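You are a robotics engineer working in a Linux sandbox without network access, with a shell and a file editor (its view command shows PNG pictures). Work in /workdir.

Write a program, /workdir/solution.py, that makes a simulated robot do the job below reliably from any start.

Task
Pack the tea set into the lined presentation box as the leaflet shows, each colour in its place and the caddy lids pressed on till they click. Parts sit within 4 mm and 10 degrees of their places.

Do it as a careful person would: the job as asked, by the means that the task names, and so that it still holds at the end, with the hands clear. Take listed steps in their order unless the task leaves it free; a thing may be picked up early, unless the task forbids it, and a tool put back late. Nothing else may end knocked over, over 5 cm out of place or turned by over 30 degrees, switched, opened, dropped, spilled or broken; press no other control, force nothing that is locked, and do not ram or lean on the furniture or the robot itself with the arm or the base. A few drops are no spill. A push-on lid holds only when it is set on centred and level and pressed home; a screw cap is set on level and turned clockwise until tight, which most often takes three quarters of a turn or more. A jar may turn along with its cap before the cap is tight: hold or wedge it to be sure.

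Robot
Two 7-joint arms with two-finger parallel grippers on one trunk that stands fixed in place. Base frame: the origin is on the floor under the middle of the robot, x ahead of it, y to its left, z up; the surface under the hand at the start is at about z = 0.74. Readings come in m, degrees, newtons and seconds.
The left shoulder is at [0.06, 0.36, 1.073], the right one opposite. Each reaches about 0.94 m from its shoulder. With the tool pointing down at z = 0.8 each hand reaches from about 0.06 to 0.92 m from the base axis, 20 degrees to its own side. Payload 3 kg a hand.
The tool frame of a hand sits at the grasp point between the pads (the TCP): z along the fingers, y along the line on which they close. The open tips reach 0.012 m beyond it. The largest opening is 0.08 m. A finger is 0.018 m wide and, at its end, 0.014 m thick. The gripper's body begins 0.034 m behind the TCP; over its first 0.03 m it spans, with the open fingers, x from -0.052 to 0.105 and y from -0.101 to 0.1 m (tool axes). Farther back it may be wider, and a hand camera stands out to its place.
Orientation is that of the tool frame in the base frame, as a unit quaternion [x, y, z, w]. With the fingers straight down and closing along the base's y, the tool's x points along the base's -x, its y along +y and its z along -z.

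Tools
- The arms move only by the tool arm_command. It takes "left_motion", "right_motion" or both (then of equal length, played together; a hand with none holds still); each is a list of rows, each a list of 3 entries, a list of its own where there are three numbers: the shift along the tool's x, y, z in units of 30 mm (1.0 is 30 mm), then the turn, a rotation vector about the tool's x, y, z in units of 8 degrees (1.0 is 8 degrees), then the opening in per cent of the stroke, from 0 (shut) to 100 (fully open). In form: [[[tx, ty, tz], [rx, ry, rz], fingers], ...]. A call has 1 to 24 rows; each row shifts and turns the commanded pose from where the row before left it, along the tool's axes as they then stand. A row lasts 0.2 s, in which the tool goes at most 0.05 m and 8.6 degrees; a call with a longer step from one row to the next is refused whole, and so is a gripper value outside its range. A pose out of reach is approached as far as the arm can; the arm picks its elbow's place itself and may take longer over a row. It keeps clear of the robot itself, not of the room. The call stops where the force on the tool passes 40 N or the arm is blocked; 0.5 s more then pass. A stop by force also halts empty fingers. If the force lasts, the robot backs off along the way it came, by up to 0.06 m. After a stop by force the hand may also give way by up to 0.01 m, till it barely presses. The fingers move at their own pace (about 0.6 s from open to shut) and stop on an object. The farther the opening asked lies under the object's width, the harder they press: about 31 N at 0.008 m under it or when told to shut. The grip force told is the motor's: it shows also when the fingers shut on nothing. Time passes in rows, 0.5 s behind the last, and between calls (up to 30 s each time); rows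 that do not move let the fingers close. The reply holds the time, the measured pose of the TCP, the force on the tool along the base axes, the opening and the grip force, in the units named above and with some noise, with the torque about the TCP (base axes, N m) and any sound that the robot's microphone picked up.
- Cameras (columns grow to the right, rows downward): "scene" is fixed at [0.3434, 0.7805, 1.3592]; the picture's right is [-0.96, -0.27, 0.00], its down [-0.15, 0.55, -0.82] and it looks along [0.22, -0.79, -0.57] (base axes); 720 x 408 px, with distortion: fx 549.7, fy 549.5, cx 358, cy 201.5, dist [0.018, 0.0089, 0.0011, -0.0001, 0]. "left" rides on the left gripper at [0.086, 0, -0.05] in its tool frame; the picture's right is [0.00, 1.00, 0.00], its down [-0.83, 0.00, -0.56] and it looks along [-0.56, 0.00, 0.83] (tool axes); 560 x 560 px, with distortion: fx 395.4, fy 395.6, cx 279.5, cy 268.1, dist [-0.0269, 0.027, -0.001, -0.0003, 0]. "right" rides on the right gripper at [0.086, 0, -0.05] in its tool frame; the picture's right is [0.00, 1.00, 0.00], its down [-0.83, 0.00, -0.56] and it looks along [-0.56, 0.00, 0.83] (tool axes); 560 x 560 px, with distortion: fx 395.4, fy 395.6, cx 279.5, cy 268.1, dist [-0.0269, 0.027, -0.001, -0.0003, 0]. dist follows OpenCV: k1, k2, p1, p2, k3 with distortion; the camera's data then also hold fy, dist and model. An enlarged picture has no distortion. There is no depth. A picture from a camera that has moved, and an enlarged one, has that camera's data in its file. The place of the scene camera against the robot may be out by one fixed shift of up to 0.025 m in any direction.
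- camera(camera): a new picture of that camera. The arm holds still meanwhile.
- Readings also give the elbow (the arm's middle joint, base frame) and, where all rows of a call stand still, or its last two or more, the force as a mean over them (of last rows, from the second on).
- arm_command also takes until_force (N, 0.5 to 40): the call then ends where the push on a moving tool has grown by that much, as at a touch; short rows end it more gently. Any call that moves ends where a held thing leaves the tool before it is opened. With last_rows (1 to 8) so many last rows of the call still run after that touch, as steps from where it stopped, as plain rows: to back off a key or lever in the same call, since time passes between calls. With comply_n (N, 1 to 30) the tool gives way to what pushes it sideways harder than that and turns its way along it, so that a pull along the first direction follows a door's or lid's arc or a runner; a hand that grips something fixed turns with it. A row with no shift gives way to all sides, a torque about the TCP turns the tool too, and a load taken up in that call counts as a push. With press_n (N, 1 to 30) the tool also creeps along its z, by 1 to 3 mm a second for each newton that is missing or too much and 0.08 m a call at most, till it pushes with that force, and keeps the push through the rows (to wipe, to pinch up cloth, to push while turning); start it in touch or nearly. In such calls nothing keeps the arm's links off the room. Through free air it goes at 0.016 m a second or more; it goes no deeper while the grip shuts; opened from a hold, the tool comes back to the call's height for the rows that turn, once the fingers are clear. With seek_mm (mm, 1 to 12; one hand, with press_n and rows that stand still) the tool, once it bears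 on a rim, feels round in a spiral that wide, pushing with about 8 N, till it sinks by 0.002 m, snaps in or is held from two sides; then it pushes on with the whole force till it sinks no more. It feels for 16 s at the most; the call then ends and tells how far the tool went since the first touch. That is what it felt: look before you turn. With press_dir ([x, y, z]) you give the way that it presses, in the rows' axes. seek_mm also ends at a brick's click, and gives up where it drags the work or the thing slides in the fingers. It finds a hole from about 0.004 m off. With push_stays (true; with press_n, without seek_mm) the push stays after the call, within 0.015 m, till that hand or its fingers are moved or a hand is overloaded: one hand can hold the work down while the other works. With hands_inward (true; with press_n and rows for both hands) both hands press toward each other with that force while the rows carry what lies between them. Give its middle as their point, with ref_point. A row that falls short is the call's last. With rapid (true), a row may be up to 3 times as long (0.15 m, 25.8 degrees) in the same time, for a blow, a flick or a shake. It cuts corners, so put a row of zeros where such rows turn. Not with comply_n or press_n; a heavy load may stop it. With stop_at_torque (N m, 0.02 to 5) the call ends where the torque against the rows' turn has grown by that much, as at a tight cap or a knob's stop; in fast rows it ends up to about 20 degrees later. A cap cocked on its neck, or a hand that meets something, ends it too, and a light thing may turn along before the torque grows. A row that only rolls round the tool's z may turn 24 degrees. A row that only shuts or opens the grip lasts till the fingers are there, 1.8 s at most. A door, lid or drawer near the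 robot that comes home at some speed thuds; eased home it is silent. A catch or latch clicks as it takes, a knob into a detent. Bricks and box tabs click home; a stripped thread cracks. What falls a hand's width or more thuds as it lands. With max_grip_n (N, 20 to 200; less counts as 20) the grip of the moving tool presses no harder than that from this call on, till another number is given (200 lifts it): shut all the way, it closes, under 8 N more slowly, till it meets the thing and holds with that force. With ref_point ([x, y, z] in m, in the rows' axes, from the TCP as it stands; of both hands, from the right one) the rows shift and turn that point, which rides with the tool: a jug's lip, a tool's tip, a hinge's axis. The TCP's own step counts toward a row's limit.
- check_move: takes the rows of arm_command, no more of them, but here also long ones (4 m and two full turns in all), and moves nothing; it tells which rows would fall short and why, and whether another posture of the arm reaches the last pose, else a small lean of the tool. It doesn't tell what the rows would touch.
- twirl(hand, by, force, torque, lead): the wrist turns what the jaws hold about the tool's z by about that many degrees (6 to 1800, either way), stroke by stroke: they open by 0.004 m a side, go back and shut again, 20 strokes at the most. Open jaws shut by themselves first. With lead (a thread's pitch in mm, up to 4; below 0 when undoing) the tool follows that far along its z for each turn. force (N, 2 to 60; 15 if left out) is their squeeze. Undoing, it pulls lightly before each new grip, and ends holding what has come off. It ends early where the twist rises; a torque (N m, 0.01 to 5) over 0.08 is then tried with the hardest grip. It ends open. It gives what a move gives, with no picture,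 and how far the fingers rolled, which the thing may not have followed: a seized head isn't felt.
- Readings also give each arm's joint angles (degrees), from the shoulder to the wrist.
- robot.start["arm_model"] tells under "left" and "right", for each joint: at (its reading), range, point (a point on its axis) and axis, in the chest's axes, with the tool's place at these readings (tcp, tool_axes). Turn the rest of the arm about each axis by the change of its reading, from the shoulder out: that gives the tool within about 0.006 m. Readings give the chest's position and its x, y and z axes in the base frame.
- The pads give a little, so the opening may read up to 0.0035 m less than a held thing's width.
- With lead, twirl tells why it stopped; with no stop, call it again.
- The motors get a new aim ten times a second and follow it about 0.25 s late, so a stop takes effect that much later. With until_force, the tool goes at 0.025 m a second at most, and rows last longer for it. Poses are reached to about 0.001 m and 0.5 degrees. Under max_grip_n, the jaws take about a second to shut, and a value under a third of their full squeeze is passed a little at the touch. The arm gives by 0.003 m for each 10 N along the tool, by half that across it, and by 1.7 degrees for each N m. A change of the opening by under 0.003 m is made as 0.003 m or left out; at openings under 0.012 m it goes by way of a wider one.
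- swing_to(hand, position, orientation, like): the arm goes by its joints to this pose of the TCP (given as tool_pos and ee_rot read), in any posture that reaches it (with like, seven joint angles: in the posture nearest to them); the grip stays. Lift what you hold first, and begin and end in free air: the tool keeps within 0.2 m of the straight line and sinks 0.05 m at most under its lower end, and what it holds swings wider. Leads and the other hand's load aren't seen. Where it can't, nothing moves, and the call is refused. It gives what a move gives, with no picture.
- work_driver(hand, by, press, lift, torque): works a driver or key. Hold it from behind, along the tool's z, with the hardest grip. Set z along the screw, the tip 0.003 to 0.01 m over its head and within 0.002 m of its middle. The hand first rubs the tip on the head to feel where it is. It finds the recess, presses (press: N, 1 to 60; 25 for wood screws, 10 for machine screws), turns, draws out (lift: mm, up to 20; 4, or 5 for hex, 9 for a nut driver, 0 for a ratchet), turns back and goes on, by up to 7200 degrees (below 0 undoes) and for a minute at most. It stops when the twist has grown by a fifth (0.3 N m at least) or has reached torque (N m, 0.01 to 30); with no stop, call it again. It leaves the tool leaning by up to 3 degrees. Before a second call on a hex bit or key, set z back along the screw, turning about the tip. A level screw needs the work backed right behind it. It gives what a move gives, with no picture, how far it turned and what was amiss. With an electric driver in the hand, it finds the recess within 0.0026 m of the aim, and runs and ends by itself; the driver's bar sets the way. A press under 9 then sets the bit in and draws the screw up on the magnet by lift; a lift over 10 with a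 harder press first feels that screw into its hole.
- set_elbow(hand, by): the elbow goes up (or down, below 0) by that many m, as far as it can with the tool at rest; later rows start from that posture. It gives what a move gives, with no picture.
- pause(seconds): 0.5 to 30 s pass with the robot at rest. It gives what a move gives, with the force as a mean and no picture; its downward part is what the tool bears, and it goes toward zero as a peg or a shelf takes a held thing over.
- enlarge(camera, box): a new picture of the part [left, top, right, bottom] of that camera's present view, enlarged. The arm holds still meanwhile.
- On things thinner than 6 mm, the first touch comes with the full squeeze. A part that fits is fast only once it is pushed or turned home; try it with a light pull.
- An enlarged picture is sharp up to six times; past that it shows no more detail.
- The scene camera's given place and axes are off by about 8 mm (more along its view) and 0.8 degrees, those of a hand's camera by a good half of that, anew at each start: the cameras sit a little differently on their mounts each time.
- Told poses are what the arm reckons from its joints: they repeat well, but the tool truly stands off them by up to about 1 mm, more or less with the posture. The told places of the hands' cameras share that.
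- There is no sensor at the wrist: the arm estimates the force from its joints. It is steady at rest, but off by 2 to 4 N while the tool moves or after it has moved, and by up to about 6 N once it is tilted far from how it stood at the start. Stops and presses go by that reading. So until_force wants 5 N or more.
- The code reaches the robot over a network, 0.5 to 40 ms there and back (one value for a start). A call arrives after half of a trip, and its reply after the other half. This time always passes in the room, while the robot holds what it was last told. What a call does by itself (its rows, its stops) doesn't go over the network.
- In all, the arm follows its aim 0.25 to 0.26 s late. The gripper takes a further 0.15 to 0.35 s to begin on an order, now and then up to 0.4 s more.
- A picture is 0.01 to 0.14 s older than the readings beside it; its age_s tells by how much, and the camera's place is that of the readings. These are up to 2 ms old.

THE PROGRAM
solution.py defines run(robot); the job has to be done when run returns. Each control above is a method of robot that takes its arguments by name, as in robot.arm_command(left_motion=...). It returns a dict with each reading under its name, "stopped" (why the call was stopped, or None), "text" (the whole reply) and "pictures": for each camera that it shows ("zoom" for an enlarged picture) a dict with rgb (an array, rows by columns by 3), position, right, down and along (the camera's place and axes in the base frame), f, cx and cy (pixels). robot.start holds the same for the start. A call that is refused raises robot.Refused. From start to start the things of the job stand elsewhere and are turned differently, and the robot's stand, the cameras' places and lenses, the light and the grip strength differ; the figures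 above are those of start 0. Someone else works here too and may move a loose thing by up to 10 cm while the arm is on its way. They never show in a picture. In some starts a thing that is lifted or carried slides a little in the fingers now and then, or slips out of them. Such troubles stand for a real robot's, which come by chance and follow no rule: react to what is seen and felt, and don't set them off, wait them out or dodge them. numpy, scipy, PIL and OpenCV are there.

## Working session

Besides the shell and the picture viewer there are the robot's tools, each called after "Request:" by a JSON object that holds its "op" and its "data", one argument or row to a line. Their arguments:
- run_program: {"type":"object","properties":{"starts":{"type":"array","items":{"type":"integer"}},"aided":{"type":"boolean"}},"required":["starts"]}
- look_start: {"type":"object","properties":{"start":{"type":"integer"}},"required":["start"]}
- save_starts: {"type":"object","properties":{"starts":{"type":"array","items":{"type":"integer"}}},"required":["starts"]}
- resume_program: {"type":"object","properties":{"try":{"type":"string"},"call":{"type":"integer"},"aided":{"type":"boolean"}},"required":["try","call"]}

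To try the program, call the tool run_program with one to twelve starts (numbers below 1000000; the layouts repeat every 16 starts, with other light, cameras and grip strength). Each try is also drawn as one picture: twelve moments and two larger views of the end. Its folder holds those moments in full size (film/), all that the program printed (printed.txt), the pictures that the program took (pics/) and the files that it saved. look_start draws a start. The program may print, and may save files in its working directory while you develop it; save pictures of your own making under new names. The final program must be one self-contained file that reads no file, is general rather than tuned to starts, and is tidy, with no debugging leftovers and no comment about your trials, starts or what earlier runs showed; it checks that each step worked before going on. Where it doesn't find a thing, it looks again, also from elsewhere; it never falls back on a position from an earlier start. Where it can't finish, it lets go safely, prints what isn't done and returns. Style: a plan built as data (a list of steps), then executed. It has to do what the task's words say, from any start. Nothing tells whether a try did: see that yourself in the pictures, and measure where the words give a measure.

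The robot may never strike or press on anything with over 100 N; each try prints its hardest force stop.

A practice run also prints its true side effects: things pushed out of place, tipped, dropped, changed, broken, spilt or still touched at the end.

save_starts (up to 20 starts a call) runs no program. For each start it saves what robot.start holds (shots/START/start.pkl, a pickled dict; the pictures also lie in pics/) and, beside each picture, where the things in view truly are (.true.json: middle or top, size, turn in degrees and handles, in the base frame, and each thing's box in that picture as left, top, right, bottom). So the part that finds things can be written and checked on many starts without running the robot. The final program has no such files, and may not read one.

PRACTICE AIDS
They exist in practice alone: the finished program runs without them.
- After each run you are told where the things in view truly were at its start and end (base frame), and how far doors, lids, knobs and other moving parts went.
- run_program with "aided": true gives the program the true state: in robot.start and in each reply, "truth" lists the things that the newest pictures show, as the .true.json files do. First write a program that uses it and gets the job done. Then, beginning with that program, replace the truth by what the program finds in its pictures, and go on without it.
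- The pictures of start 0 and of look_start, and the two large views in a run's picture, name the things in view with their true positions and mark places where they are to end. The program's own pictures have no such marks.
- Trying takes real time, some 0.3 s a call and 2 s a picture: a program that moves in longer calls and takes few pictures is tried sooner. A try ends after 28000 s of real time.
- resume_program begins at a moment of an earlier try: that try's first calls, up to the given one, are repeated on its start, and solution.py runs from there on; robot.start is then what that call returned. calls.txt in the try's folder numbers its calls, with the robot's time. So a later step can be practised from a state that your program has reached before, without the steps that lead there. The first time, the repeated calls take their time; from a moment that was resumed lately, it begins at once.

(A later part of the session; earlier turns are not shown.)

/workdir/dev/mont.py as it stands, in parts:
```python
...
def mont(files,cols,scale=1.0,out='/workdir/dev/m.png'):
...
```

```bash
cd /workdir; cat src/20_vision.py src/30_scene.py
```

```text
# ---------------------------------------------------------------------------
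# Pictures
# ---------------------------------------------------------------------------

OPPONENT = np.array([[1 / 3, 1 / 3, 1 / 3], [1, -1, 0], [0.5, 0.5, -1]]).T


class View:
    """One picture of a hand camera, free of distortion, with the hand's state at that time."""

    def __init__(self, picture, eye, tool, width):
        self.eye, self.tool, self.width = eye, tool, width
        self.lens = np.array([[picture["f"], 0, picture["cx"] - 0.5],
                              [0, picture.get("fy", picture["f"]), picture["cy"] - 0.5], [0, 0, 1]])
        self.size = picture["rgb"].shape[1::-1]
        grid = cv2.initUndistortRectifyMap(self.lens, np.array(picture.get("dist", [0.0] * 5), float),
                                           None, self.lens, self.size, cv2.CV_32FC1)
        smooth = cv2.GaussianBlur(picture["rgb"].astype(np.float32), (0, 0), 0.7)
        self.image = cv2.remap(smooth, *grid, cv2.INTER_CUBIC, borderMode=cv2.BORDER_REPLICATE).clip(0, 255)
        axes = np.array([picture["right"], picture["down"], picture["along"]], float).T
        self.told = frame(Rotation.from_matrix(axes).as_matrix(), picture["position"])
        self.place()

    def place(self):
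        """Apply the camera's mounting correction and blank out the fingers."""
        self.pose = self.told @ self.eye.mount
        self.origin = self.pose[:3, 3]
        self.matrix = self.lens @ inverse(self.pose)[:3]
        self.open = np.zeros(self.size[::-1], np.uint8)
        self.open[4:-4, 4:-4] = 1
        for box in finger_boxes(self.width):
            self.blank(apply(self.tool, corners(box, self.eye.slack)))

    def copy(self):
        twin = copy.copy(self)
        twin.open = self.open.copy()
        return twin

    def blank(self, points):
        """Ignore the part of the picture that these points' hull covers."""
        points = points[(points - self.origin) @ self.pose[:3, 2] > 0.01]
        if len(points):
            cv2.fillConvexPoly(self.open, cv2.convexHull(self.project(points).round().astype(np.int32)), 0)

    def covers(self, pose, span):
        """Whether anything within the span of a pose may be in the picture."""
        depth = (pose[:3, 3] - self.origin) @ self.pose[:3, 2]
        return depth > 0.02 and np.abs(self.project(pose[:3, 3]) / self.size - 0.5).max() < 0.5 + span / depth

    def project(self, points):
        q = points @ self.matrix[:, :3].T + self.matrix[:, 3]
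        return q[..., :2] / np.maximum(q[..., 2:], 1e-4)

    def shows(self, pixels):
        u, v = (np.clip(pixels[..., k], 0, self.size[k] - 1).round().astype(int) for k in (0, 1))
        return self.open[v, u] > 0

    def sample(self, pixels):
        grid = pixels.astype(np.float32).reshape(len(pixels), -1, 2)
        values = cv2.remap(self.image, grid, None, cv2.INTER_LINEAR, borderMode=cv2.BORDER_REPLICATE)
        return values.reshape(*pixels.shape[:-1], 3)

    def flatten(self, chart, height):
        """The picture laid onto a level plane, and where on it the picture is of use."""
        plane = np.array([[0, chart.cell, chart.low[0]], [chart.cell, 0, chart.low[1]], [0, 0, height], [0, 0, 1]])
        warp, size = self.matrix @ plane, chart.shape[::-1]
        flat = cv2.warpPerspective(self.image, warp, size, flags=cv2.INTER_LINEAR | cv2.WARP_INVERSE_MAP)
        seen = cv2.warpPerspective(self.open, warp, size, flags=cv2.INTER_NEAREST | cv2.WARP_INVERSE_MAP)
        rows, columns = np.ogrid[:size[1], :size[0]]
        ahead = warp[2, 0] * columns + warp[2, 1] * rows + warp[2, 2] > 0.03
        return flat, (cv2.erode(seen, np.ones((3, 3))) > 0) & ahead


class Eye:
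    """What is known of one hand camera: how it sits on its mount, and how it renders the table."""

    def __init__(self):
        self.mount = np.eye(4)
        self.slack = 8 * MM
        self.wood = None


class Chart:
    """A grid over a part of the table; rows run along x, columns along y."""

    def __init__(self, low, high, cell):
        self.low, self.cell = np.array(low, float), cell
        self.shape = tuple(int(n) + 1 for n in (np.array(high) - self.low) / cell)

    def places(self, rows, columns):
        return self.low + self.cell * np.stack([rows, columns], -1)


class Edges:
    """How strongly a picture changes across a predicted outline, on either side of it."""
    STEP = 0.5

    def __init__(self, view, points, tangents, reach):
        pixels = view.project(points)
        along = unit(view.project(points + 1e-4 * tangents) - pixels)
        across = along[:, ::-1] * [1, -1]
        keep = view.shows(pixels) & view.shows(pixels + 3 * across) & view.shows(pixels - 3 * across)
        self.view, self.points, self.pixels, self.across = view, points[keep], pixels[keep], across[keep]
        self.middle = int(reach / self.STEP)
        self.offsets = np.arange(-self.middle, self.middle + 1) * self.STEP
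        self.strength = np.zeros((0, len(self.offsets)))
        if keep.any():
            steps = np.arange(-self.middle - 1, self.middle + 2) * self.STEP
            line = self.pixels[:, None] + steps[:, None] * self.across[:, None]
            colours = sum(view.sample(line + k * along[keep, None]) for k in (-1.2, 0, 1.2)) / 3
            self.strength = np.linalg.norm(colours[:, 2:] - colours[:, :-2], axis=2)
            self.strength /= colours.mean((1, 2))[:, None] + 60

    def slopes(self, twists, pivot):
        """Pixels across the outline for a unit of each twist about the pivot."""
        shifts = twists[:, None, :3] + np.cross(twists[:, None, 3:], self.points - pivot)
        return ((self.view.project(self.points + 1e-5 * shifts) - self.pixels) * self.across).sum(2).T / 1e-5

    def support(self, offsets):
        """Mean evidence of an edge for each column of trial offsets."""
        index = (offsets / self.STEP + self.middle).round().clip(0, 2 * self.middle).astype(int)
        evidence = self.strength / (self.strength + 0.03 + 0.5 * self.strength.max(1, keepdims=True, initial=0))
        return np.take_along_axis(evidence, index, 1).sum(0)

    def nearest(self, spread):
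        """Offset of the likeliest edge at each point, and the trust in it."""
        g = self.strength
        peak = np.zeros_like(g)
        peak[:, 1:-1] = g[:, 1:-1] * (g[:, 1:-1] >= g[:, :-2]) * (g[:, 1:-1] > g[:, 2:])
        best = (peak * np.exp(-0.5 * (self.offsets / spread) ** 2)).argmax(1).clip(1, g.shape[1] - 2)
        rows = np.arange(len(g))
        before, at, after = g[rows, best - 1], g[rows, best], g[rows, best + 1]
        fine = np.clip(0.5 * (before - after) / np.minimum(before - 2 * at + after, -1e-9), -1, 1)
        found = peak[rows, best] ** 2
        return self.offsets[best] + self.STEP * fine, found / (found + 0.022 ** 2)


def outlines(shape, pose, views, reach, floor):
    """The edge evidence round a shape's outline in each view that shows some of it."""
    found = []
    for view in views:
        if not view.covers(pose, shape.span):
            continue
        points, tangents = shape.outline(apply(inverse(pose), view.origin))
        points, tangents = apply(pose, points), tangents @ pose[:3, :3].T
        above = points[:, 2] > floor
        pixels = reach * view.lens[0, 0] / np.linalg.norm(view.origin - pose[:3, 3])
        edges = Edges(view, points[above], tangents[above], 4 + min(pixels, 60))
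        if len(edges.points) >= 8:
            edges.share = len(edges.points) / above.sum()
            found.append(edges)
    return found


Match = namedtuple("Match", "pose score seen")


def fit(shape, pose, views, freedom, pivot=None, floor=0.0):
    """Move a shape till its outline lies on the pictures' edges.

    freedom holds the twists by which the pose may be off, each as large as it is likely to get.
    The match tells which share of the outline found an edge, and how many whole outlines were in view.
    """
    freedom = np.array(freedom, float)
    pivot = pose[:3, 3] if pivot is None else pivot
    reach = np.linalg.norm(freedom[:, :3], axis=1).max() + shape.span * np.linalg.norm(freedom[:, 3:], axis=1).max()
    groups = outlines(shape, pose, views, 1.2 * reach, floor)
    if not groups:
        return Match(pose, 0.0, 0.0)
    slopes = [edges.slopes(freedom, pivot) for edges in groups]
    effect = np.sqrt((np.vstack(slopes) ** 2).mean(0))
    counts = np.ceil(np.minimum(effect / 0.6, (4000 ** (1 / len(freedom)) - 1) / 2)).astype(int)
    trials = np.stack(np.meshgrid(*[np.arange(-n, n + 1) / max(n, 1) for n in counts])).reshape(len(freedom), -1)
    support = sum(edges.support(slope @ trials) for edges, slope in zip(groups, slopes))
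    amounts = trials[:, (support * (1 - 0.04 * (trials ** 2).sum(0))).argmax()]
    for spread in (2.0, 1.5, 1.0, None):
        moved = twisted(pose, amounts @ freedom, pivot)
        groups = outlines(shape, moved, views, 0, floor)
        if not groups:
            return Match(pose, 0.0, 0.0)
        offsets, trust = np.hstack([edges.nearest(spread or 1.0) for edges in groups])
        if spread is None:
            return Match(moved, float((trust * np.exp(-(offsets / 1.5) ** 4)).mean()), sum(e.share for e in groups))
        slope = np.vstack([edges.slopes(freedom, pivot) for edges in groups])
        amounts = amounts + robust_step(slope, offsets, trust, 0.5 * spread, amounts)


def robust_step(slope, offsets, trust, scale, amounts):
    """Least squares that discounts outliers and holds the amounts near zero where the edges say little."""
    step = np.zeros(slope.shape[1])
    for _ in range(5):
        weight = trust / (1 + ((offsets - slope @ step) / scale) ** 2)
        step = np.linalg.solve(slope.T @ (slope * weight[:, None]) + 2 * np.eye(len(step)),
                               slope.T @ (weight * offsets) - 2 * amounts)
    return step


def on_table(shift, turn=0.0):
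    """The freedom of a thing that stands on a level surface."""
    twists = [[shift, 0, 0, 0, 0, 0], [0, shift, 0, 0, 0, 0]]
    return twists + [[0, 0, 0, 0, 0, np.radians(turn)]] if turn else twists


def edge_field(views, chart, height):
    """Direction (as a doubled angle) and clearness of the edges on which the views agree at this height."""
    total, weights = np.zeros(chart.shape, np.complex64), np.full(chart.shape, 0.25, np.float32)
    for view in views:
        flat, seen = view.flatten(chart, height)
        flat = np.log(flat + 40)
        gx, gy = cv2.Sobel(flat, -1, 0, 1, scale=1 / 8), cv2.Sobel(flat, -1, 1, 0, scale=1 / 8)
        xx, yy, xy = (cv2.transform(product, np.ones((1, 3))) for product in (gx * gx, gy * gy, gx * gy))
        total += seen * (xx - yy + 2j * xy) / (xx + yy + 0.05 ** 2)
        weights += seen
    return total / weights


def propose(shape, field, chart, foot, count, yaws):
    """The poses at which the shape's level edges agree best with an edge field."""
    points, tangents = shape.plan
    half = int(np.hypot(points[:, 0], points[:, 1]).max() / chart.cell) + 3
    best, turns = np.full(chart.shape, -1, np.float32), np.zeros(chart.shape)
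    parts = np.ascontiguousarray(field.real), np.ascontiguousarray(field.imag)
    for yaw in yaws:
        turn = level(0, 0, 0, yaw)
        rows, columns = (apply(turn, points)[:, :2] / chart.cell).round().astype(int).T + half
        direction = -unit(apply(turn, tangents)[:, :2]).dot([1, 1j]) ** 2
        response = 0
        for part, weights in zip(parts, (direction.real, direction.imag)):
            kernel = np.zeros((2 * half + 1,) * 2, np.float32)
            np.add.at(kernel, (rows, columns), weights / len(weights))
            response = response + cv2.filter2D(part, -1, kernel, borderType=cv2.BORDER_CONSTANT)
        turns[response > best] = yaw
        best = np.maximum(best, response)
    rows, columns = np.nonzero((best == cv2.dilate(best, np.ones((11, 11)))) & (best > 0.1))
    order = np.argsort(-best[rows, columns])[:count]
    return [level(*chart.places(rows[k], columns[k]), foot, turns[rows[k], columns[k]]) for k in order]


def calibrate(views, box, pose, height_doubt):
    """Find how one camera sits on its mount, and the box's pose, from the box's edges in several views."""
    eye = views[0].eye
    sizes = np.diag([8 * MM] * 3 + [0.02] * 3)
    moves = np.diag([0.02, 0.02, height_doubt, 0, 0, 0.1])[[0, 1, 2, 5]]
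    amounts = np.r_[np.r_[eye.mount[:3, 3], Rotation.from_matrix(eye.mount[:3, :3]).as_rotvec()] / np.diag(sizes),
                    np.zeros(4)]
    for spread in (8, 6, 4, 3, 2, 1.5, 1, 1):
        moved, slopes, found = twisted(pose, amounts[6:] @ moves, pose[:3, 3]), [], []
        for edges in outlines(box, moved, views, 3 * spread * MM, 0.0):
            axes = edges.view.pose[:3, :3]
            twists = np.hstack([sizes[:, :3] @ axes.T, sizes[:, 3:] @ axes.T])
            slopes.append(np.hstack([-edges.slopes(twists, edges.view.origin), edges.slopes(moves, moved[:3, 3])]))
            found.append(edges.nearest(spread))
        if not found:
            return Match(pose, 0.0, 0.0)
        offsets, trust = np.hstack(found)
        amounts += robust_step(np.vstack(slopes), offsets, trust, 0.4 * spread, amounts)
        eye.mount, eye.slack = twisted(np.eye(4), amounts[:6] @ sizes, np.zeros(3)), 1.5 * MM
        for view in views:
            view.place()
    return fit(box, twisted(pose, amounts[6:] @ moves, pose[:3, 3]), views, on_table(MM, 0.3))


def colours(view, points):
    """The colours of those points that the view shows."""
    pixels = view.project(points)
    return view.sample(pixels[:, None])[:, 0][view.shows(pixels)]


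def tint(views, points):
    """Median colour at these points against the table's: (brightness, redness, yellowness) as log ratios."""
    seen = np.vstack([(colours(view, points) + 8) / (view.eye.wood + 8) for view in views])
    return np.median(np.log(seen) @ OPPONENT, axis=0) if len(seen) else np.full(3, np.nan)


# ---------------------------------------------------------------------------
# The scene: where everything is
# ---------------------------------------------------------------------------

TABLE_HEIGHT = 0.74
WORK_AREA = (0.28, -0.56), (1.02, 0.50)
RACK_FLOOR = 5 * MM


class Trouble(Exception):
    """Something did not go as expected; the job looks again and goes on from what it finds."""


class Thing:
    def __init__(self, name, sort, colour=None):
        self.name, self.kind, self.shape, self.colour = name, sort, sort.shape, colour
        self.pose = None        # where it was last seen
        self.lost = True        # it is not there any more, or has not been seen yet
        self.base = None        # the thing in or on which it sits, once it is packed

    @property
    def place(self):
        return self.pose[:3, 3]

    def skin(self):
        return apply(self.pose, self.shape.skin)


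def colour_error(found, expected):
    """About 1 where a colour is too far off to be the expected one."""
    error = np.linalg.norm((found - expected) / [0.6, 0.2 + 0.25 * abs(expected[1]), 0.17])
    return error if np.isfinite(error) else 9.0


def best_turn(sort, pose, views, turns):
    """The pose turned about its own axis so that the part's marks show best."""
    if not sort.marks:
        return pose
    poses, answer = pose @ level(0, 0, 0, turns), np.zeros(len(turns))
    for (points, weights), view in itertools.product(sort.marks, views):
        pixels = view.project(points @ poses[:, :3, :3].transpose(0, 2, 1) + pose[:3, 3])
        values, shown = (view.sample(pixels) / view.eye.wood @ weights).mean(1), view.shows(pixels).all(1)
        if shown.any():
            answer += shown * (values - np.median(values[shown])) / np.linalg.norm(view.origin - pose[:3, 3])
    if len(turns) > 2:
        answer = gaussian_filter1d(answer, 1.5, mode="wrap") - gaussian_filter1d(answer, 10, mode="wrap")
    return poses[answer.argmax()]


class Scene:
    def __init__(self):
        self.table = TABLE_HEIGHT
        self.parts = {name: Thing(name, *look) for name, look in PARTS.items()}
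        self.box, self.leaflet, self.rack = Thing("box", BOX), Thing("leaflet", LEAFLET), Thing("rack", RACK)
        self.clutter = np.zeros((0, 3))

    def __getitem__(self, name):
        return self.box if name == "box" else self.parts[name]

    def known(self, but=None):
        things = [self.box, self.leaflet, self.rack, *self.parts.values()]
        return [thing for thing in things if not thing.lost and thing is not but]

    def obstacles(self, but=None):
        return np.vstack([thing.skin() for thing in self.known(but)])

    def over_box(self, points, margin=0.0):
        return (np.abs(apply(inverse(self.box.pose), points)[..., :2]) < BOX.shape.half + margin).all(-1)

    def seat(self, step):
        """Where a step's part belongs. A part's turn counts against the box."""
        x, y, z, turn = step.seat
        return level(*apply(self[step.base].pose, np.array([x, y, z]) * MM), yaw_of(self.box.pose) + turn)

    def move(self, thing, pose):
        """Note a thing's new pose; what sits in it goes along."""
        for rider in self.parts.values():
            if rider.base is thing:
                self.move(rider, pose @ inverse(thing.pose) @ rider.pose)
        thing.pose, thing.lost = pose, False

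    # -- measuring a thing whose place is roughly known

    def floor(self, thing):
        """The height below which a thing's outline is hidden by what it sits in."""
        if thing.base is self.box:
            return self.table + Case.LINING + MM
        if thing.base is not None:
            return thing.base.place[2] + thing.base.shape.height - 2 * MM
        return self.table + RACK.shape.height if thing.kind is COASTER else 0.0

    def clear_view(self, view, thing, pose):
        """The view without what stands in front of a thing at this pose."""
        view = view.copy()
        distance = np.linalg.norm((pose[:3, 3] - view.origin)[:2])
        for other in self.known(but=thing):
            if other is self.box:
                hides = not self.over_box(pose[:3, 3]) and self.over_box(np.linspace(pose[:3, 3], view.origin)).any()
            elif other in (self.leaflet, self.rack, thing.base):
                hides = False
            else:
                hides = (thing is self.box or other.base is thing
                         or np.linalg.norm((other.place - view.origin)[:2]) < distance - 5 * MM)
            if hides:
                skin = other.skin()
                view.blank(skin[skin[:, 2] >= self.floor(other) - 2 * MM])
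        return view

    def measure(self, thing, views, freedom, pose=None):
        """Fit a thing near a pose. The match scores nothing where the colour is not the thing's."""
        pose = thing.pose if pose is None else pose
        views = [self.clear_view(view, thing, pose) for view in views if view.covers(pose, thing.shape.span)]
        match = fit(thing.shape, pose, views, freedom, floor=self.floor(thing))
        if thing.colour and match.seen:
            found = tint(views, apply(match.pose, thing.kind.paint))
            if np.isfinite(found).all() and colour_error(found, thing.colour) > 1.3:
                return match._replace(score=0.0)
        return match

    def remeasure(self, thing, views, shift=4 * MM):
        """Measure a standing part again, with its turn. Tells whether it was there."""
        match = self.measure(thing, views, standing(thing.kind, shift))
        if match.score < 0.5 or match.seen < 0.25:
            return False
        if thing.kind is PITCHER or thing.kind is POT_LID:
            pose = best_turn(thing.kind, match.pose, [self.clear_view(view, thing, match.pose) for view in views],
                             np.arange(0, 360, 3))
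            match = match._replace(pose=pose)
        self.move(thing, match.pose)
        return True

    def check_others(self, view, but):
        """Mark as lost the loose parts that should be in plain view but are not."""
        for thing in self.parts.values():
            if thing is not but and not thing.lost and thing.base is None and view.covers(thing.pose, 0):
                match = self.measure(thing, [view], standing(thing.kind, 4 * MM))
                thing.lost = match.seen > 0.6 and match.score < 0.35

    # -- searching

    def find_box(self, views):
        chart = Chart(*WORK_AREA, 4 * MM)
        field = edge_field(views, chart, self.table + Case.LINING)
        return propose(BOX.shape, field, chart, self.table, 3, np.arange(0, 360, 4))

    def find_leaflet(self, views):
        chart = Chart(*WORK_AREA, 4 * MM)
        poses = propose(LEAFLET.shape, edge_field(views, chart, self.table + 5 * MM), chart, self.table, 12,
                        np.arange(-40, 41, 2))
        freedom = [[8 * MM, 0, 0, 0, 0, 0], [0, 60 * MM, 0, 0, 0, 0], [0, 0, 0, 0, 0, 0.025]]
        matches = [fit(LEAFLET.shape, pose, views, freedom) for pose in poses]
        best = max(matches, key=lambda match: match.score * min(match.seen, 1), default=None)
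        if best and best.score > 0.55:
            self.move(self.leaflet, fit(LEAFLET.shape, best.pose, views, on_table(12 * MM, 0.5)).pose)

    def sightings(self, sort, views, chart, fields, foot):
        """Matches of one kind of part standing at this height, each with its colour."""
        top = round(foot + sort.shape.plan[0][0, 2], 3)
        if top not in fields:
            fields[top] = edge_field(views, chart, top)
        yaws = np.arange(0, 180, 4) if isinstance(sort.shape, Angular) else [0]
        for pose in propose(sort.shape, fields[top], chart, foot, 28 if sort is CUP else 14, yaws):
            in_box = self.over_box(pose[:3, 3])
            if in_box != (foot > self.table + RACK_FLOOR + MM):
                continue
            pose = best_turn(sort, pose, views, np.arange(0, 360, 180 if sort is SCOOP else 3))
            match = fit(sort.shape, pose, views, standing(sort, 2.5 * MM), floor=in_box * (self.table + Case.LINING))
            if match.score > 0.5 and match.seen > 0.45:
                yield match, tint(views, apply(match.pose, sort.paint))

    def search(self, things, views, area, in_box=False):
        """Share the best sightings out among lost parts: one spot each, the nearer to where it was, the better."""
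        chart, fields, offers = Chart(*area, 1.5 * MM), {}, []
        for sort in {id(thing.kind): thing.kind for thing in things}.values():
            feet = (Case.FLOOR, Case.LINING) if in_box else (RACK_FLOOR if sort is COASTER else 0,)
            for foot in feet:
                for match, colour in self.sightings(sort, views, chart, fields, self.table + foot):
                    offers += [(thing, match, colour) for thing in things if thing.kind is sort]
        spots, best = [], {}
        for thing, match, colour in offers:
            place = match.pose[:3, 3]
            if colour_error(colour, thing.colour) > 1 or any(
                    overlap(other, place) for other in self.parts.values() if not other.lost):
                continue
            away = np.linalg.norm((place - (self.box if thing.pose is None else thing).place)[:2])
            worth = 1 + match.score - 0.3 * colour_error(colour, thing.colour) - 2 * away * (thing.kind is CUP)
            spot = next((k for k, other in enumerate(spots) if np.linalg.norm(other - place[:2]) < 14 * MM), len(spots))
            if spot == len(spots):
                spots.append(place[:2])
            key = things.index(thing), spot
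            if worth > best.get(key, (0,))[0]:
                best[key] = worth, match.pose
        table = np.zeros((len(things), len(spots)))
        for key, (worth, _) in best.items():
            table[key] = worth
        for key in zip(*linear_sum_assignment(-table)):
            if key in best:
                self.move(things[key[0]], best[key][1])

    def find_rack(self):
        """The rack lies under the coasters; they are numbered along it."""
        coasters = [thing for thing in self.parts.values() if thing.kind is COASTER and not thing.lost]
        if coasters:
            poses = sorted((thing.pose for thing in coasters), key=lambda pose: pose[:3, 3] @ coasters[0].pose[:3, 0])
            for thing, pose in zip(coasters, poses):
                thing.pose = pose
            self.move(self.rack, level(*np.mean(poses, 0)[:2, 3], self.table, yaw_of(poses[0])))

    def take_stock(self, views):
        """Calibrate each camera on the box, then find the leaflet, the parts and whatever else stands about."""
        groups = [[view for view in views if view.eye is eye] for eye in dict.fromkeys(view.eye for view in views)]
        poses = []
        for group in groups:
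            guesses = (fit(BOX.shape, pose, group, on_table(8 * MM, 2)) for pose in self.find_box(group))
            guess = max(guesses, key=lambda match: match.score * min(match.seen, 1), default=None)
            match = guess and calibrate(group, BOX.shape, guess.pose, 0.01)
            if not match or match.score < 0.7:
                raise Trouble("the box was not found")
            poses.append(match.pose)
        if abs(np.mean(poses, 0)[2, 3] - self.table) > 3 * MM:
            self.table = np.mean(poses, 0)[2, 3]
        for group, pose in zip(groups, poses):
            self.move(self.box, calibrate(group, BOX.shape, raised(pose, self.table - pose[2, 3]), 0).pose)
            self.learn_wood(group)
        self.find_leaflet(views)
        self.search(list(self.parts.values()), views, WORK_AREA)
        self.find_rack()
        self.carve(views)

    def learn_wood(self, views):
        """The table's colour in one camera's pictures."""
        grid = np.stack(np.meshgrid(np.arange(0.33, 0.85, 0.02), np.arange(-0.36, 0.38, 0.02), self.table), -1)
        grid = grid.reshape(-1, 3)[~self.over_box(grid.reshape(-1, 3), 0.03)]
        views[0].eye.wood = np.median(np.vstack([colours(view, grid) for view in views]), 0)

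    def carve(self, views):
        """Outline whatever else stands about: the space through which no view sees the bare table."""
        chart = Chart(np.array(WORK_AREA[0]) - 0.06, np.array(WORK_AREA[1]) + 0.04, 6 * MM)
        cells = chart.places(*np.indices(chart.shape))
        explained = cKDTree(self.obstacles()[:, :2]).query(cells, distance_upper_bound=0.02)[0] < 13 * MM
        solid, layers, cross = ~explained, [], cv2.getStructuringElement(cv2.MORPH_CROSS, (3, 3))
        for height in np.arange(0, 0.125, 0.012):
            for view in views:
                flat, seen = view.flatten(chart, self.table + height)
                hue = np.log((flat + 8) / (view.eye.wood + 8)) @ OPPONENT
                solid = solid & ~(seen & (np.abs(hue) < [0.9, 0.07, 0.11]).all(2))
            solid = cv2.morphologyEx(solid.astype(np.uint8), cv2.MORPH_OPEN, cross) > 0
            wide = cv2.dilate(solid.astype(np.uint8), cross)
            shell = cells[wide > cv2.erode(wide, cross)]
            layers.append(np.c_[shell, np.full(len(shell), self.table + height + 6 * MM)])
        self.clutter = np.vstack(layers)


def standing(sort, shift):
    """The freedom of a part that stands upright; only a part with corners or a handle shows its turn in outline."""
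    return on_table(shift, 5 if isinstance(sort.shape, Angular) or sort is TEAPOT else 0)


def overlap(thing, place):
    """Whether a sighting at this place is just the known thing."""
    return np.linalg.norm((thing.place - place)[:2]) < (12 if thing.kind is COASTER else 20) * MM
```

```bash
cd /workdir; for f in ov.py t9.py data.py rec.py lib1.py e2.py mosaic.py mont.py; do echo "#### $f"; cat dev/$f; done; ls runs; ls runs/010_start0 runs/010_start0/* | head -60
```

```text
#### ov.py
import sys,glob,pickle,json,cv2,numpy as np
SRC='/workdir/src/'
def load(upto='99'):
    g={}
    exec(compile(''.join(open(f).read() for f in sorted(glob.glob(SRC+'*.py')) if f.split('/')[-1][:2]<=upto),'all','exec'),g); return g
def mkview(G,h,p,last,eye):
    from scipy.spatial.transform import Rotation as Rot
    tool=G['frame'](Rot.from_quat(last[h+'_ee_rot']).as_matrix(),last[h+'_tool_pos'])
    v=G['View'](p,eye,tool,last[h+'_grip_width']); v.hand=h; return v
def draw(G,v,items,scale=1,crop=None,col=(0,0,255)):
    im=cv2.resize(v.image.astype(np.uint8)[...,::-1],None,fx=scale,fy=scale,interpolation=cv2.INTER_CUBIC)
    for sh,pose in items:
        P,T=sh.outline(G['apply'](G['inverse'](pose),v.origin))
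        for u in (v.project(G['apply'](pose,P))+0.5)*scale-0.5:
            if np.abs(u).max()<5000: cv2.circle(im,(int(u[0]*16),int(u[1]*16)),14,col,-1,cv2.LINE_AA,4)
    if crop is not None:
        c=(v.project(items[0][1][:3,3]+[0,0,items[0][0].height/2])*scale).astype(int); im=cv2.getRectSubPix(im,(crop,crop),(float(c[0]),float(c[1])))
    return im
#### t9.py
from ov import *; from mont import mont; from data import *
import time
G=load('30'); globals().update(G)
NM={'tasting cup':CUP,'little teapot':TEAPOT,'little teapot lid':POT_LID,'sharing pitcher':PITCHER,'tea strainer':STRAINER,'sample caddy':CADDY,'cup coaster':COASTER,'bamboo tea scoop':SCOOP}
for s in map(int,sys.argv[1:]):
    P=pics(rundir(s)); eyes={h:Eye() for h in('left','right')}; V=[mkview(G,h,p,l,eyes[h]) for i,(h,p,l) in enumerate(P) if 1<=i<=6 or 11<=i<=16]
    t0=time.time(); S=Scene(); S.take_stock(V); dt=time.time()-t0; msg=[]
    for t in truth(rundir(s)):
        if t['name'] in NM:
            k=NM[t['name']]; c=[x for x in S.parts.values() if x.kind is k and not x.lost]
            if not c: msg.append('MISSING '+t['name']); continue
            cen=lambda x:apply(x.pose,np.array([-.007*(k is TEAPOT),0,0]))[:2]
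            x=min(c,key=lambda x:np.hypot(*(cen(x)-t['centre'][:2]))); d=np.hypot(*(cen(x)-t['centre'][:2]))*1e3
            dy=wrap((yaw_of(x.pose)-t['yaw'])*len(k.turns))/len(k.turns) if k.turns else 0
            if d>2 or abs(dy)>3: msg.append('%s %.1fmm %.0fdeg'%(x.name,d,dy))
    print(s,round(dt,1),'table',S.table,'lost',[x.name for x in [S.leaflet,*S.parts.values()] if x.lost],'leaf',S.leaflet.place[:2].round(3),len(S.clutter),msg)
    pickle.dump(({x.name:x.pose for x in S.known()},S.clutter),open('scene%d.pkl'%s,'wb'))
    from mosaic import mosaic
    im=mosaic(s); px=lambda P:np.c_[(0.5-P[:,1])/.002,(1.02-P[:,0])/.002].astype(int)
    for u,z in zip(px(S.clutter),S.clutter[:,2]):
        if z>.775: cv2.circle(im,tuple(u),1,(int(255-(z-.74)*2000),0,int((z-.74)*2000)),-1)
    for x in S.parts.values():
        if not x.lost:
            u=px(apply(x.pose,np.array([[0,0,0],[.03,0,0]]))); cv2.putText(im,x.name[:3]+x.name.split()[-1][:2],tuple(u[0]),0,.4,(255,255,255)); 
            if x.kind.turns: cv2.line(im,tuple(u[0]),tuple(u[1]),(0,0,255))
    cv2.imwrite('m%d.png'%s,im)
#### data.py
import glob,json,cv2,pickle,numpy as np
def rundir(s): return f'/workdir/runs/00{6 if s<8 else 7}_start{s}'
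def pics(d):
    """[(hand, picture dict with rgb, last readings)] of a recorded run"""
    log=pickle.load(open(d+'/rec.pkl','rb')); out=[]; last=log[0][2]
    files=sorted(f for f in glob.glob(d+'/pics/*.png') if not f.split('/')[-1].startswith('000'))
    k=0
    for name,kw,r in log[1:]:
        if 'left_tool_pos' in r: last=r
        if r.get('pictures'):
            for c,p in r['pictures'].items():
                p=dict(p); p['rgb']=cv2.imread(files[k])[...,::-1].copy(); k+=1
                out.append((kw.get('camera',c),p,last))
    return out
def truth(d):
    log=pickle.load(open(d+'/rec.pkl','rb')); T={}
    for n,kw,r in log:
        for t in r.get('truth') or []: T[(t['name'],tuple(t['centre']))]=t
    return list(T.values())
#### rec.py

class Recorder:
    """dev only: keeps every call and reply for offline study"""
    def __init__(s, robot):
        s._r = robot; s.start = robot.start; s.Refused = robot.Refused; s._log = [('start', {}, s._slim(robot.start))]
    def _slim(s, r):
        r = dict(r)
        if r.get('pictures'): r['pictures'] = {c: {k: v for k, v in p.items() if k != 'rgb'} for c, p in r['pictures'].items()}
        return r
    def __getattr__(s, name):
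        def f(**kw):
            try: r = getattr(s._r, name)(**kw)
            except s.Refused as e:
                s._log.append((name, kw, {'refused': str(e)})); raise
            s._log.append((name, kw, s._slim(r))); return r
        return f
    def dump(s):
        import pickle; pickle.dump(s._log, open('rec.pkl', 'wb'))
_run = run
def run(robot):
    r = Recorder(robot)
    try: _run(r)
    finally: r.dump()
#### lib1.py
import numpy as np, cv2, pickle
from scipy.spatial.transform import Rotation as Rot
DOWN=Rot.from_quat([0,1,0,0])
def ori(yaw=0,pitch=0,roll=0):
    return Rot.from_euler('z',yaw,degrees=True)*Rot.from_rotvec([roll,-pitch,0],degrees=True)*DOWN
class B:
    """tracks the commanded pose"""
    def __init__(s,robot,h):
        s.r=robot; s.h=h; s.last=robot.start; s.sync(); s.a=np.zeros(3); s.g=100
    def pose(s): return np.array(s.last[s.h+'_tool_pos']),Rot.from_quat(s.last[s.h+'_ee_rot'])
    def sync(s): s.p,s.R=s.pose()
    def say(s,tag,full=False):
        q,R=s.pose(); L=s.last; h=s.h
        print(h[0],tag,np.round(q,4),'err',np.round((q-s.p)*1e3,1),np.round((R*s.R.inv()).as_rotvec(degrees=True),2),'t',L['t'],'F',L[h+'_ft_force'],'T',L[h+'_ft_torque'],'w',L[h+'_grip_width'],L[h+'_grip_force'],L['stopped'] or '',{k:v for k,v in L.items() if 'sound' in k or 'hear' in k} or '')
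        if full:
            print('   |',' | '.join(l for l in L['text'].split('\n') if not l.startswith(('left_','right_','chest','t:')) and 'allow a turn' not in l))
    def go(s,p,a=None,g=None,step=0.045,settle=0,tag='go',full=False,**kw):
        p=np.array(p,float); a=s.a if a is None else np.array(list(a)+[0]*(3-len(a)),float); s.g=s.g if g is None else g
        n=max(1,int(np.ceil(max(np.linalg.norm(p-s.p)/step,np.linalg.norm(a-s.a)/7.5))))
        rows=[]; Ri=s.R
        for i in range(1,n+1):
            Rn=ori(*(s.a+(a-s.a)*i/n))
            rows.append([list(map(float,Ri.inv().apply((p-s.p)/n)/0.03)),list(map(float,np.degrees((Ri.inv()*Rn).as_rotvec())/8)),s.g]); Ri=Rn
        rows+=[[[0,0,0],[0,0,0],s.g]]*settle
        for i in range(0,len(rows),24):
            s.last=s.r.arm_command(**{s.h+'_motion':rows[i:i+24]},**kw)
            if s.last['stopped']: break
        s.p,s.R,s.a=p,Ri,a; s.say(tag,full or bool(kw))
        if s.last['stopped'] or np.linalg.norm(s.pose()[0]-p)>0.002: s.sync()
    def dz(s,d,**kw): s.go(s.p+[0,0,d],**kw)
    def grip(s,g,n=1,**kw):
        s.g=g; s.last=s.r.arm_command(**{s.h+'_motion':[[[0,0,0],[0,0,0],g]]*n},**kw); s.say('grip %s'%g,True)
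    def shot(s): return s.r.camera(camera=s.h)
#### e2.py
def run(robot):
    R=B(robot,'right'); R.g=70; R.p=np.array([0.7507,-0.0761,0.8653]); R.R=ori(0)
    def pk(X,Y):
        a=np.radians(-89); return np.array([0.6853+X*np.cos(a)-Y*np.sin(a),0.054+X*np.sin(a)+Y*np.cos(a)])
    R.go([0.555,-0.167,0.86],[0],g=100); R.shot(); R.go([0.555,-0.167,0.78],step=0.02)
    R.go([0.555,-0.167,0.7575],until_force=8); R.grip(0); R.grip(100); R.dz(0.08); R.go(R.p,[90]); R.dz(-0.06,step=0.02); R.dz(-0.02,until_force=8); R.grip(0); R.shot(); R.dz(0.12); R.shot()
    R.go([*pk(.131,.064),0.875],[0]); R.dz(-0.04); R.shot(); R.go([*pk(.131,.064),0.80],step=0.005,until_force=6,tag='seat'); R.shot()
    for n in (8,14,20,28): R.dz(0,settle=4,press_n=n,tag='press%d'%n)
    print({k:v for k,v in R.last.items() if k not in ('pictures','truth','text')})
    R.shot(); R.grip(70); R.dz(0.06); R.shot()
    # coaster
    R.go([0.75,-0.175,0.88],[10],g=22); R.shot(); R.go([0.75,-0.175,0.82],step=0.02); R.go([0.75,-0.175,0.797],until_force=8); R.grip(0); R.shot(); R.dz(0.09); R.shot()
    R.go([*pk(.062,-.008),0.885],[1]); R.dz(-0.055); R.shot(); R.go([*pk(.062,-.008),0.78],step=0.005,until_force=6,tag='seat'); R.shot(); R.grip(22); R.dz(0.07); R.shot()
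    # scoop, by its left end
    R.go([0.831,-0.085,0.90],[88],g=35); R.shot(); R.go([0.831,-0.085,0.80],step=0.02); R.go([0.831,-0.085,0.762],until_force=6); R.shot()
    R.dz(0.1); R.go([0.5,-0.3,1.0],[0])
#### mosaic.py
from data import *
from v0 import *
from mont import mont
def mosaic(s,res=0.002,z=0.752):
    xs=np.arange(1.02,0.28,-res); ys=np.arange(0.50,-0.58,-res)
    P=np.stack(np.broadcast_arrays(xs[:,None],ys[None,:],z),-1)
    best=np.full(P.shape[:2],9.); out=np.zeros(P.shape,np.float32)
    for h,p,_ in [q for i,q in enumerate(pics(rundir(s))) if 1<=i<=6 or 11<=i<=16]:
        v=fromlog(p); uv=v.proj(P); c=np.linalg.norm(P[...,:2]-v.p[:2],axis=2)/(v.p[2]-z)
        ok=(uv>2).all(2)&(uv<557).all(2)&((uv[...,1]<395)|(abs(uv[...,0]-280)<125))&((P-v.p)@v.R[:,2]>0.1)
        m=ok&(c<best); best[m]=c[m]; out[m]=v.sample(uv)[m]
    im=np.clip(out,0,255).astype(np.uint8)[...,::-1].copy(); cv2.putText(im,str(s),(5,25),0,0.9,(0,0,255),2)
    for sg in(1,-1):
        for r in(0.79,0.88): cv2.circle(im,(int((0.5-sg*.36)/res),int((1.02-.06)/res)),int(r/res),(255,0,0) if sg>0 else (0,0,255),1)
    return im
if __name__=='__main__':
    mont([mosaic(s) for s in range(9)],3,1,'a.png'); mont([mosaic(s) for s in range(9,16)],3,1,'b.png')
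#### mont.py
import sys,cv2,numpy as np
def mont(files,cols,scale=1.0,out='/workdir/dev/m.png'):
    ims=[cv2.imread(f) if isinstance(f,str) else f for f in files]
    ims=[cv2.resize(i,None,fx=scale,fy=scale,interpolation=cv2.INTER_AREA if scale<1 else cv2.INTER_CUBIC) for i in ims]
    h=max(i.shape[0] for i in ims); w=max(i.shape[1] for i in ims)
    rows=(len(ims)+cols-1)//cols
    M=np.zeros((rows*h,cols*w,3),np.uint8)
    for k,i in enumerate(ims):
        M[k//cols*h:k//cols*h+i.shape[0],k%cols*w:k%cols*w+i.shape[1]]=i
    cv2.imwrite(out,M)
if __name__=='__main__':
    mont(sys.argv[4:],int(sys.argv[2]),float(sys.argv[3]),sys.argv[1])
002_start0
003_start0
004_start0
005_start6
006_start0
006_start1
006_start2
006_start3
006_start4
006_start5
006_start6
006_start7
007_start10
007_start11
007_start12
007_start13
007_start14
007_start15
007_start8
007_start9
008_start7
009_start0
010_start0
runs/010_start0/calls.txt
runs/010_start0/film.png
runs/010_start0/printed.txt
runs/010_start0/rec.pkl
runs/010_start0/solution.py

runs/010_start0:
calls.txt
film
film.png
pics
printed.txt
rec.pkl
solution.py

runs/010_start0/film:
00_0s.png
01_13s.png
02_24s.png
03_32s.png
04_43s.png
05_56s.png
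06_67s.png
07_80s.png
08_92s.png
09_97s.png
10_111s.png
11_118s.png

runs/010_start0/pics:
066_right.json
066_right.png
078_right.json
078_right.png
081_right.json
081_right.png
084_right.json
084_right.png
087_right.json
087_right.png
093_right.json
093_right.png
096_right.json
096_right.png
098_right.json
098_right.png
103_right.json
103_right.png
105_right.json
105_right.png
109_right.json
109_right.png
111_right.json
111_right.png
114_right.json
114_right.png
117_right.json
117_right.png
120_right.json
120_right.png
```

View /workdir/start0/pics/000_scene.png

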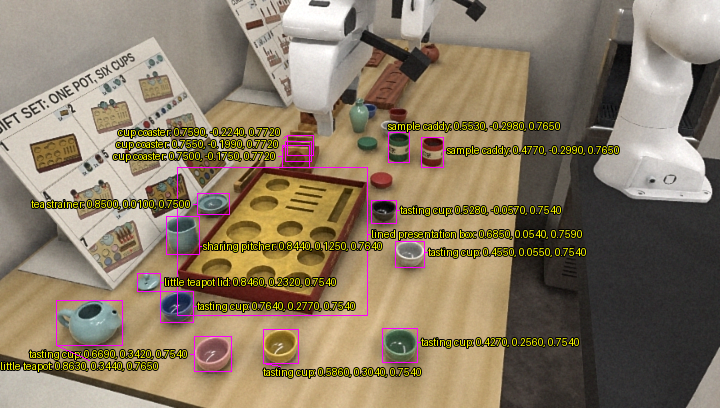

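```bash
cd /workdir; ls runs/005_start6/pics runs/002_start0/pics runs/006_start0/pics | head -80; cat runs/010_start0/printed.txt | cut -c1-400 | head -70
```

```text
runs/002_start0/pics:
000_left.json
000_left.png
000_right.json
000_right.png
000_scene.json
000_scene.png
002_left.json
002_left.png
004_left.json
004_left.png
005_zoom.json
005_zoom.png

runs/005_start6/pics:
000_left.json
000_left.png
000_right.json
000_right.png
000_scene.json
000_scene.png
022_right.json
022_right.png
024_right.json
024_right.png
026_right.json
026_right.png
029_right.json
029_right.png
031_right.json
031_right.png
033_right.json
033_right.png
036_right.json
036_right.png
039_right.json
039_right.png
041_right.json
041_right.png
044_right.json
044_right.png
046_right.json
046_right.png
047_zoom.json
047_zoom.png
048_zoom.json
048_zoom.png
049_zoom.json
049_zoom.png
052_right.json
052_right.png
053_zoom.json
053_zoom.png
055_zoom.json
055_zoom.png
059_left.json
059_left.png
062_left.json
062_left.png
064_left.json
064_left.png
067_left.json
067_left.png
069_left.json
069_left.png
071_left.json
071_left.png
074_left.json
074_left.png
077_left.json
077_left.png
079_left.json
079_left.png
083_left.json
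083_left.png
084_zoom.json
084_zoom.png
085_zoom.json
085_zoom.png
086_zoom.json
r go [ 0.5566 -0.1672  0.8587] err [ 1.6 -0.2 -1.3] [0. 0. 0.] t 64.0 F [1.3, 0.4, 1.3] T [0.08, -0.07, -0.08] w 0.0799 0.2  
r go [ 0.5541 -0.167   0.7808] err [-0.9  0.   0.8] [0. 0. 0.] t 66.0 F [0.5, -0.5, 1.3] T [0.19, -0.07, 0.13] w 0.0799 0.2  
r go [ 0.5538 -0.1676  0.7583] err [-1.2 -0.6  0.8] [0. 0. 0.] t 67.4 F [1.6, -0.2, 0.5] T [0.02, 0.18, 0.1] w 0.0799 0.0  
   | 
r grip 0 [ 0.5539 -0.1676  0.7584] err [-1.1 -0.6  0.9] [ 0.   -0.11  0.  ] t 69.4 F [1.6, -0.1, 0.7] T [0.04, 0.18, 0.08] w 0.0445 30.4  
   | 
r grip 100 [ 0.5539 -0.1676  0.7584] err [-1.1 -0.6  0.9] [ 0.   -0.11  0.  ] t 70.5 F [1.7, -0.3, 0.6] T [0.06, 0.2, 0.09] w 0.0796 0.1  
   | 
r go [ 0.5536 -0.167   0.8377] err [-1.4  0.   0.2] [ 0.   -0.11  0.  ] t 71.5 F [2.0, 0.1, 0.7] T [0.19, 0.15, 0.02] w 0.0796 0.1  
r go [ 0.5542 -0.1673  0.8382] err [-0.8 -0.3  0.7] [-0.16  0.    0.32] t 74.4 F [-0.2, -0.3, -0.2] T [0.06, 0.0, -0.08] w 0.0796 0.1  
r go [ 0.5538 -0.1674  0.7783] err [-1.2 -0.4  0.8] [-0.16  0.    0.16] t 75.7 F [2.1, -1.3, 0.6] T [0.29, 0.04, 0.16] w 0.0796 0.1  
r go [ 0.5538 -0.1671  0.7587] err [-1.2 -0.1  1.2] [-0.16  0.    0.16] t 77.0 F [2.1, -1.1, 0.0] T [0.33, 0.15, 0.17] w 0.0796 0.1  
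   | 
r grip 0 [ 0.5537 -0.1671  0.7587] err [-1.3 -0.1  1.2] [-0.16  0.    0.16] t 78.8 F [2.2, -1.0, -0.3] T [0.33, 0.15, 0.18] w 0.0445 30.5  
   | 
r go [ 0.554  -0.1675  0.8777] err [-1.  -0.5  0.2] [-0.08  0.08  0.16] t 79.9 F [0.8, -1.1, -0.7] T [0.31, 0.08, -0.06] w 0.0445 31.1  
r go [ 0.7506 -0.0763  0.8752] err [-1.  -0.4  0.2] [0.   0.34 0.11] t 82.8 F [0.9, 0.4, 1.2] T [0.07, -0.04, 0.06] w 0.0445 30.8  
r go [ 0.7507 -0.0759  0.836 ] err [-0.9 -0.   1. ] [0.11 0.23 0.23] t 83.7 F [1.6, 0.4, -0.5] T [0.06, 0.04, 0.04] w 0.0445 30.6  
r seat [ 0.7507 -0.0761  0.8137] err [-0.9 -0.2 13.7] [0.11 0.23 0.23] t 85.5 F [0.2, 0.0, 2.3] T [0.12, -0.02, 0.02] w 0.0445 30.6 stopped in row 6 (right hand): the force on the tool changed by as much as was asked; the commanded pose now lies on the row's line, as far along as the tool got 
   | stopped in row 6 (right hand): the force on the tool changed by as much as was asked; the commanded pose now lies on the row's line, as far along as the tool got
r press8 [ 0.7512 -0.0756  0.8134] err [ 0.5  0.5 -0.3] [ 0.   -0.34 -0.34] t 87.0 F [-1.1, -1.5, 8.4] T [0.11, -0.03, 0.09] w 0.0445 30.9  
   | 
r press14 [ 0.7517 -0.0754  0.8132] err [ 1.   0.7 -0.5] [ 0.   -0.46 -0.34] t 88.5 F [-2.6, -2.0, 13.1] T [0.12, 0.0, 0.1] w 0.0445 30.9  
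   | 
r press20 [ 0.7519 -0.0754  0.8121] err [ 1.2  0.7 -1.6] [ 0.   -0.69 -0.34] t 90.0 F [-3.8, -2.5, 19.5] T [-0.03, -0.09, 0.01] w 0.0445 30.5  {'heard': 'snap'}
   | heard: snap
r press28 [ 0.7524 -0.0749  0.812 ] err [ 0.5  0.5 -0.1] [-0.11 -0.34  0.11] t 91.5 F [-8.9, -4.0, 27.8] T [-0.05, 0.0, -0.07] w 0.0445 30.6  
   | 
{'stopped': None, 't': 91.5, 'left_tool_pos': [0.3988, 0.4488, 1.0496], 'left_ee_rot': [-0.003, 1.0, 0.0, 0.0], 'left_ft_force': [-0.7, 0.8, -0.9], 'left_mean force': [-0.61, 0.67, -0.85], 'left_ft_torque': [-0.01, -0.12, 0.04], 'left_grip_width': 0.0797, 'left_grip_force': 0.1, 'left_joint angles': [-4.6, -34.7, -9.8, 154.7, -6.4, 59.7, -9.1], 'left_elbow': [-0.0539, 0.3649, 1.3792], 'right_tool_
r grip 70 [ 0.7526 -0.0746  0.8124] err [0.7 0.8 0.3] [-0.11 -0.34  0.  ] t 93.5 F [0.5, -0.9, 1.4] T [0.12, -0.19, -0.02] w 0.0554 0.0  
   | 
r go [ 0.7511 -0.0762  0.8536] err [ -0.8  -0.8 -18.5] [-0.34  0.57  0.11] t 94.4 F [1.2, 0.4, -1.3] T [0.12, 0.11, -0.07] w 0.0554 0.1  
r go [ 0.7497 -0.1744  0.8809] err [-0.3  0.6  0.9] [ 0.48 -0.19  0.21] t 95.5 F [0.8, 0.5, -0.3] T [0.14, -0.01, -0.1] w 0.0175 0.1  
r go [ 0.7502 -0.1745  0.821 ] err [0.2 0.5 1. ] [ 0.35 -0.08 -0.02] t 96.8 F [1.4, -0.8, 1.8] T [0.23, 0.12, -0.01] w 0.0175 0.0  
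r go [ 0.7505 -0.1742  0.8113] err [ 0.5  0.8 14.3] [ 0.35 -0.08 -0.02] t 98.1 F [2.4, -0.8, 2.2] T [0.11, 0.02, 0.14] w 0.0175 0.1 stopped in row 1 (right hand): the force on the tool changed by as much as was asked; the commanded pose now lies on the row's line, as far along as the tool got 
   | stopped in row 1 (right hand): the force on the tool changed by as much as was asked; the commanded pose now lies on the row's line, as far along as the tool got
r grip 0 [ 0.7504 -0.1742  0.8113] err [-0.1  0.   0. ] [0. 0. 0.] t 99.2 F [2.6, -0.9, 2.1] T [0.21, 0.07, 0.15] w 0.0 23.9  
   | 
r go [ 0.7495 -0.1742  0.9007] err [-1.   0.  -0.6] [-0.22 -0.13 -0.02] t 100.3 F [3.3, -0.7, 2.9] T [0.2, 0.24, -0.03] w 0.0 23.7  
r go [ 0.6778 -0.0092  0.8841] err [-0.6 -1.1 -0.9] [-0.34 -0.23  0.03] t 101.8 F [2.7, -1.2, 1.0] T [0.25, 0.1, 0.06] w 0.0 24.4  
r go [ 0.6779 -0.0084  0.8295] err [-0.5 -0.3 -0.5] [-0.23 -0.23  0.15] t 102.7 F [0.3, 0.7, 0.8] T [0.01, -0.04, -0.09] w 0.0 23.7  
r seat [ 0.6779 -0.0086  0.7798] err [-0.5 -0.5 -0.2] [-0.23 -0.23  0.15] t 105.3 F [1.2, -0.6, 0.5] T [0.19, 0.05, 0.08] w 0.0 24.0  
   | 
r grip 22 [ 0.6775 -0.0085  0.7787] err [-0.9 -0.4 -1.3] [-0.23 -0.23  0.15] t 106.4 F [0.9, 0.1, 1.2] T [0.11, 0.12, 0.07] w 0.018 0.2  
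   | 
r go [ 0.6777 -0.0085  0.8494] err [-0.7 -0.4 -0.6] [-0.23 -0.23  0.15] t 107.4 F [1.1, -1.0, 1.0] T [0.3, -0.1, -0.08] w 0.018 0.1  
r go [ 0.8159 -0.0787  0.8954] err [-15.1   6.3  -4.6] [-0.24 -0.08 -7.49] t 110.7 F [-0.7, 0.1, 2.3] T [0.08, -0.16, -0.09] w 0.0281 0.1  
r go [ 0.8172 -0.0817  0.8749] err [-13.8   3.3  74.9] [ 0.16 -0.   -0.27] t 111.7 F [0.9, -0.4, 0.1] T [0.18, -0.01, -0.01] w 0.0281 0.1  
r go [ 0.8184 -0.082   0.8571] err [-12.6   3.   95.1] [ 0.24 -0.09 -0.27] t 112.9 F [0.4, -0.8, 1.1] T [0.19, -0.14, 0.09] w 0.0281 0.1  
   | right hand out of reach, approached as far as the arm can: row 1 (row 1: the arm is stretched; short by 0.019 m and 0.0 degrees)
r go [ 0.8164 -0.0829  0.924 ] err [ -2.   -0.9 -33.1] [ 0.16 -0.16  0.22] t 114.0 F [0.7, 1.0, -0.1] T [-0.04, -0.05, -0.11] w 0.0281 0.2  
r go [ 0.4993 -0.2996  1.0002] err [-0.7  0.4  0.2] [-0.11  0.    0.  ] t 117.5 F [1.5, -0.7, 0.0] T [0.16, 0.19, -0.05] w 0.0281 0.1  
```

```bash
cd /workdir/dev; python3 -c "
from mont import mont
mont(['m%d.png'%i for i in range(0,8)],4,0.9,'a.png'); mont(['m%d.png'%i for i in range(8,16)],4,0.9,'b.png')"
```

```text
(no output)
```

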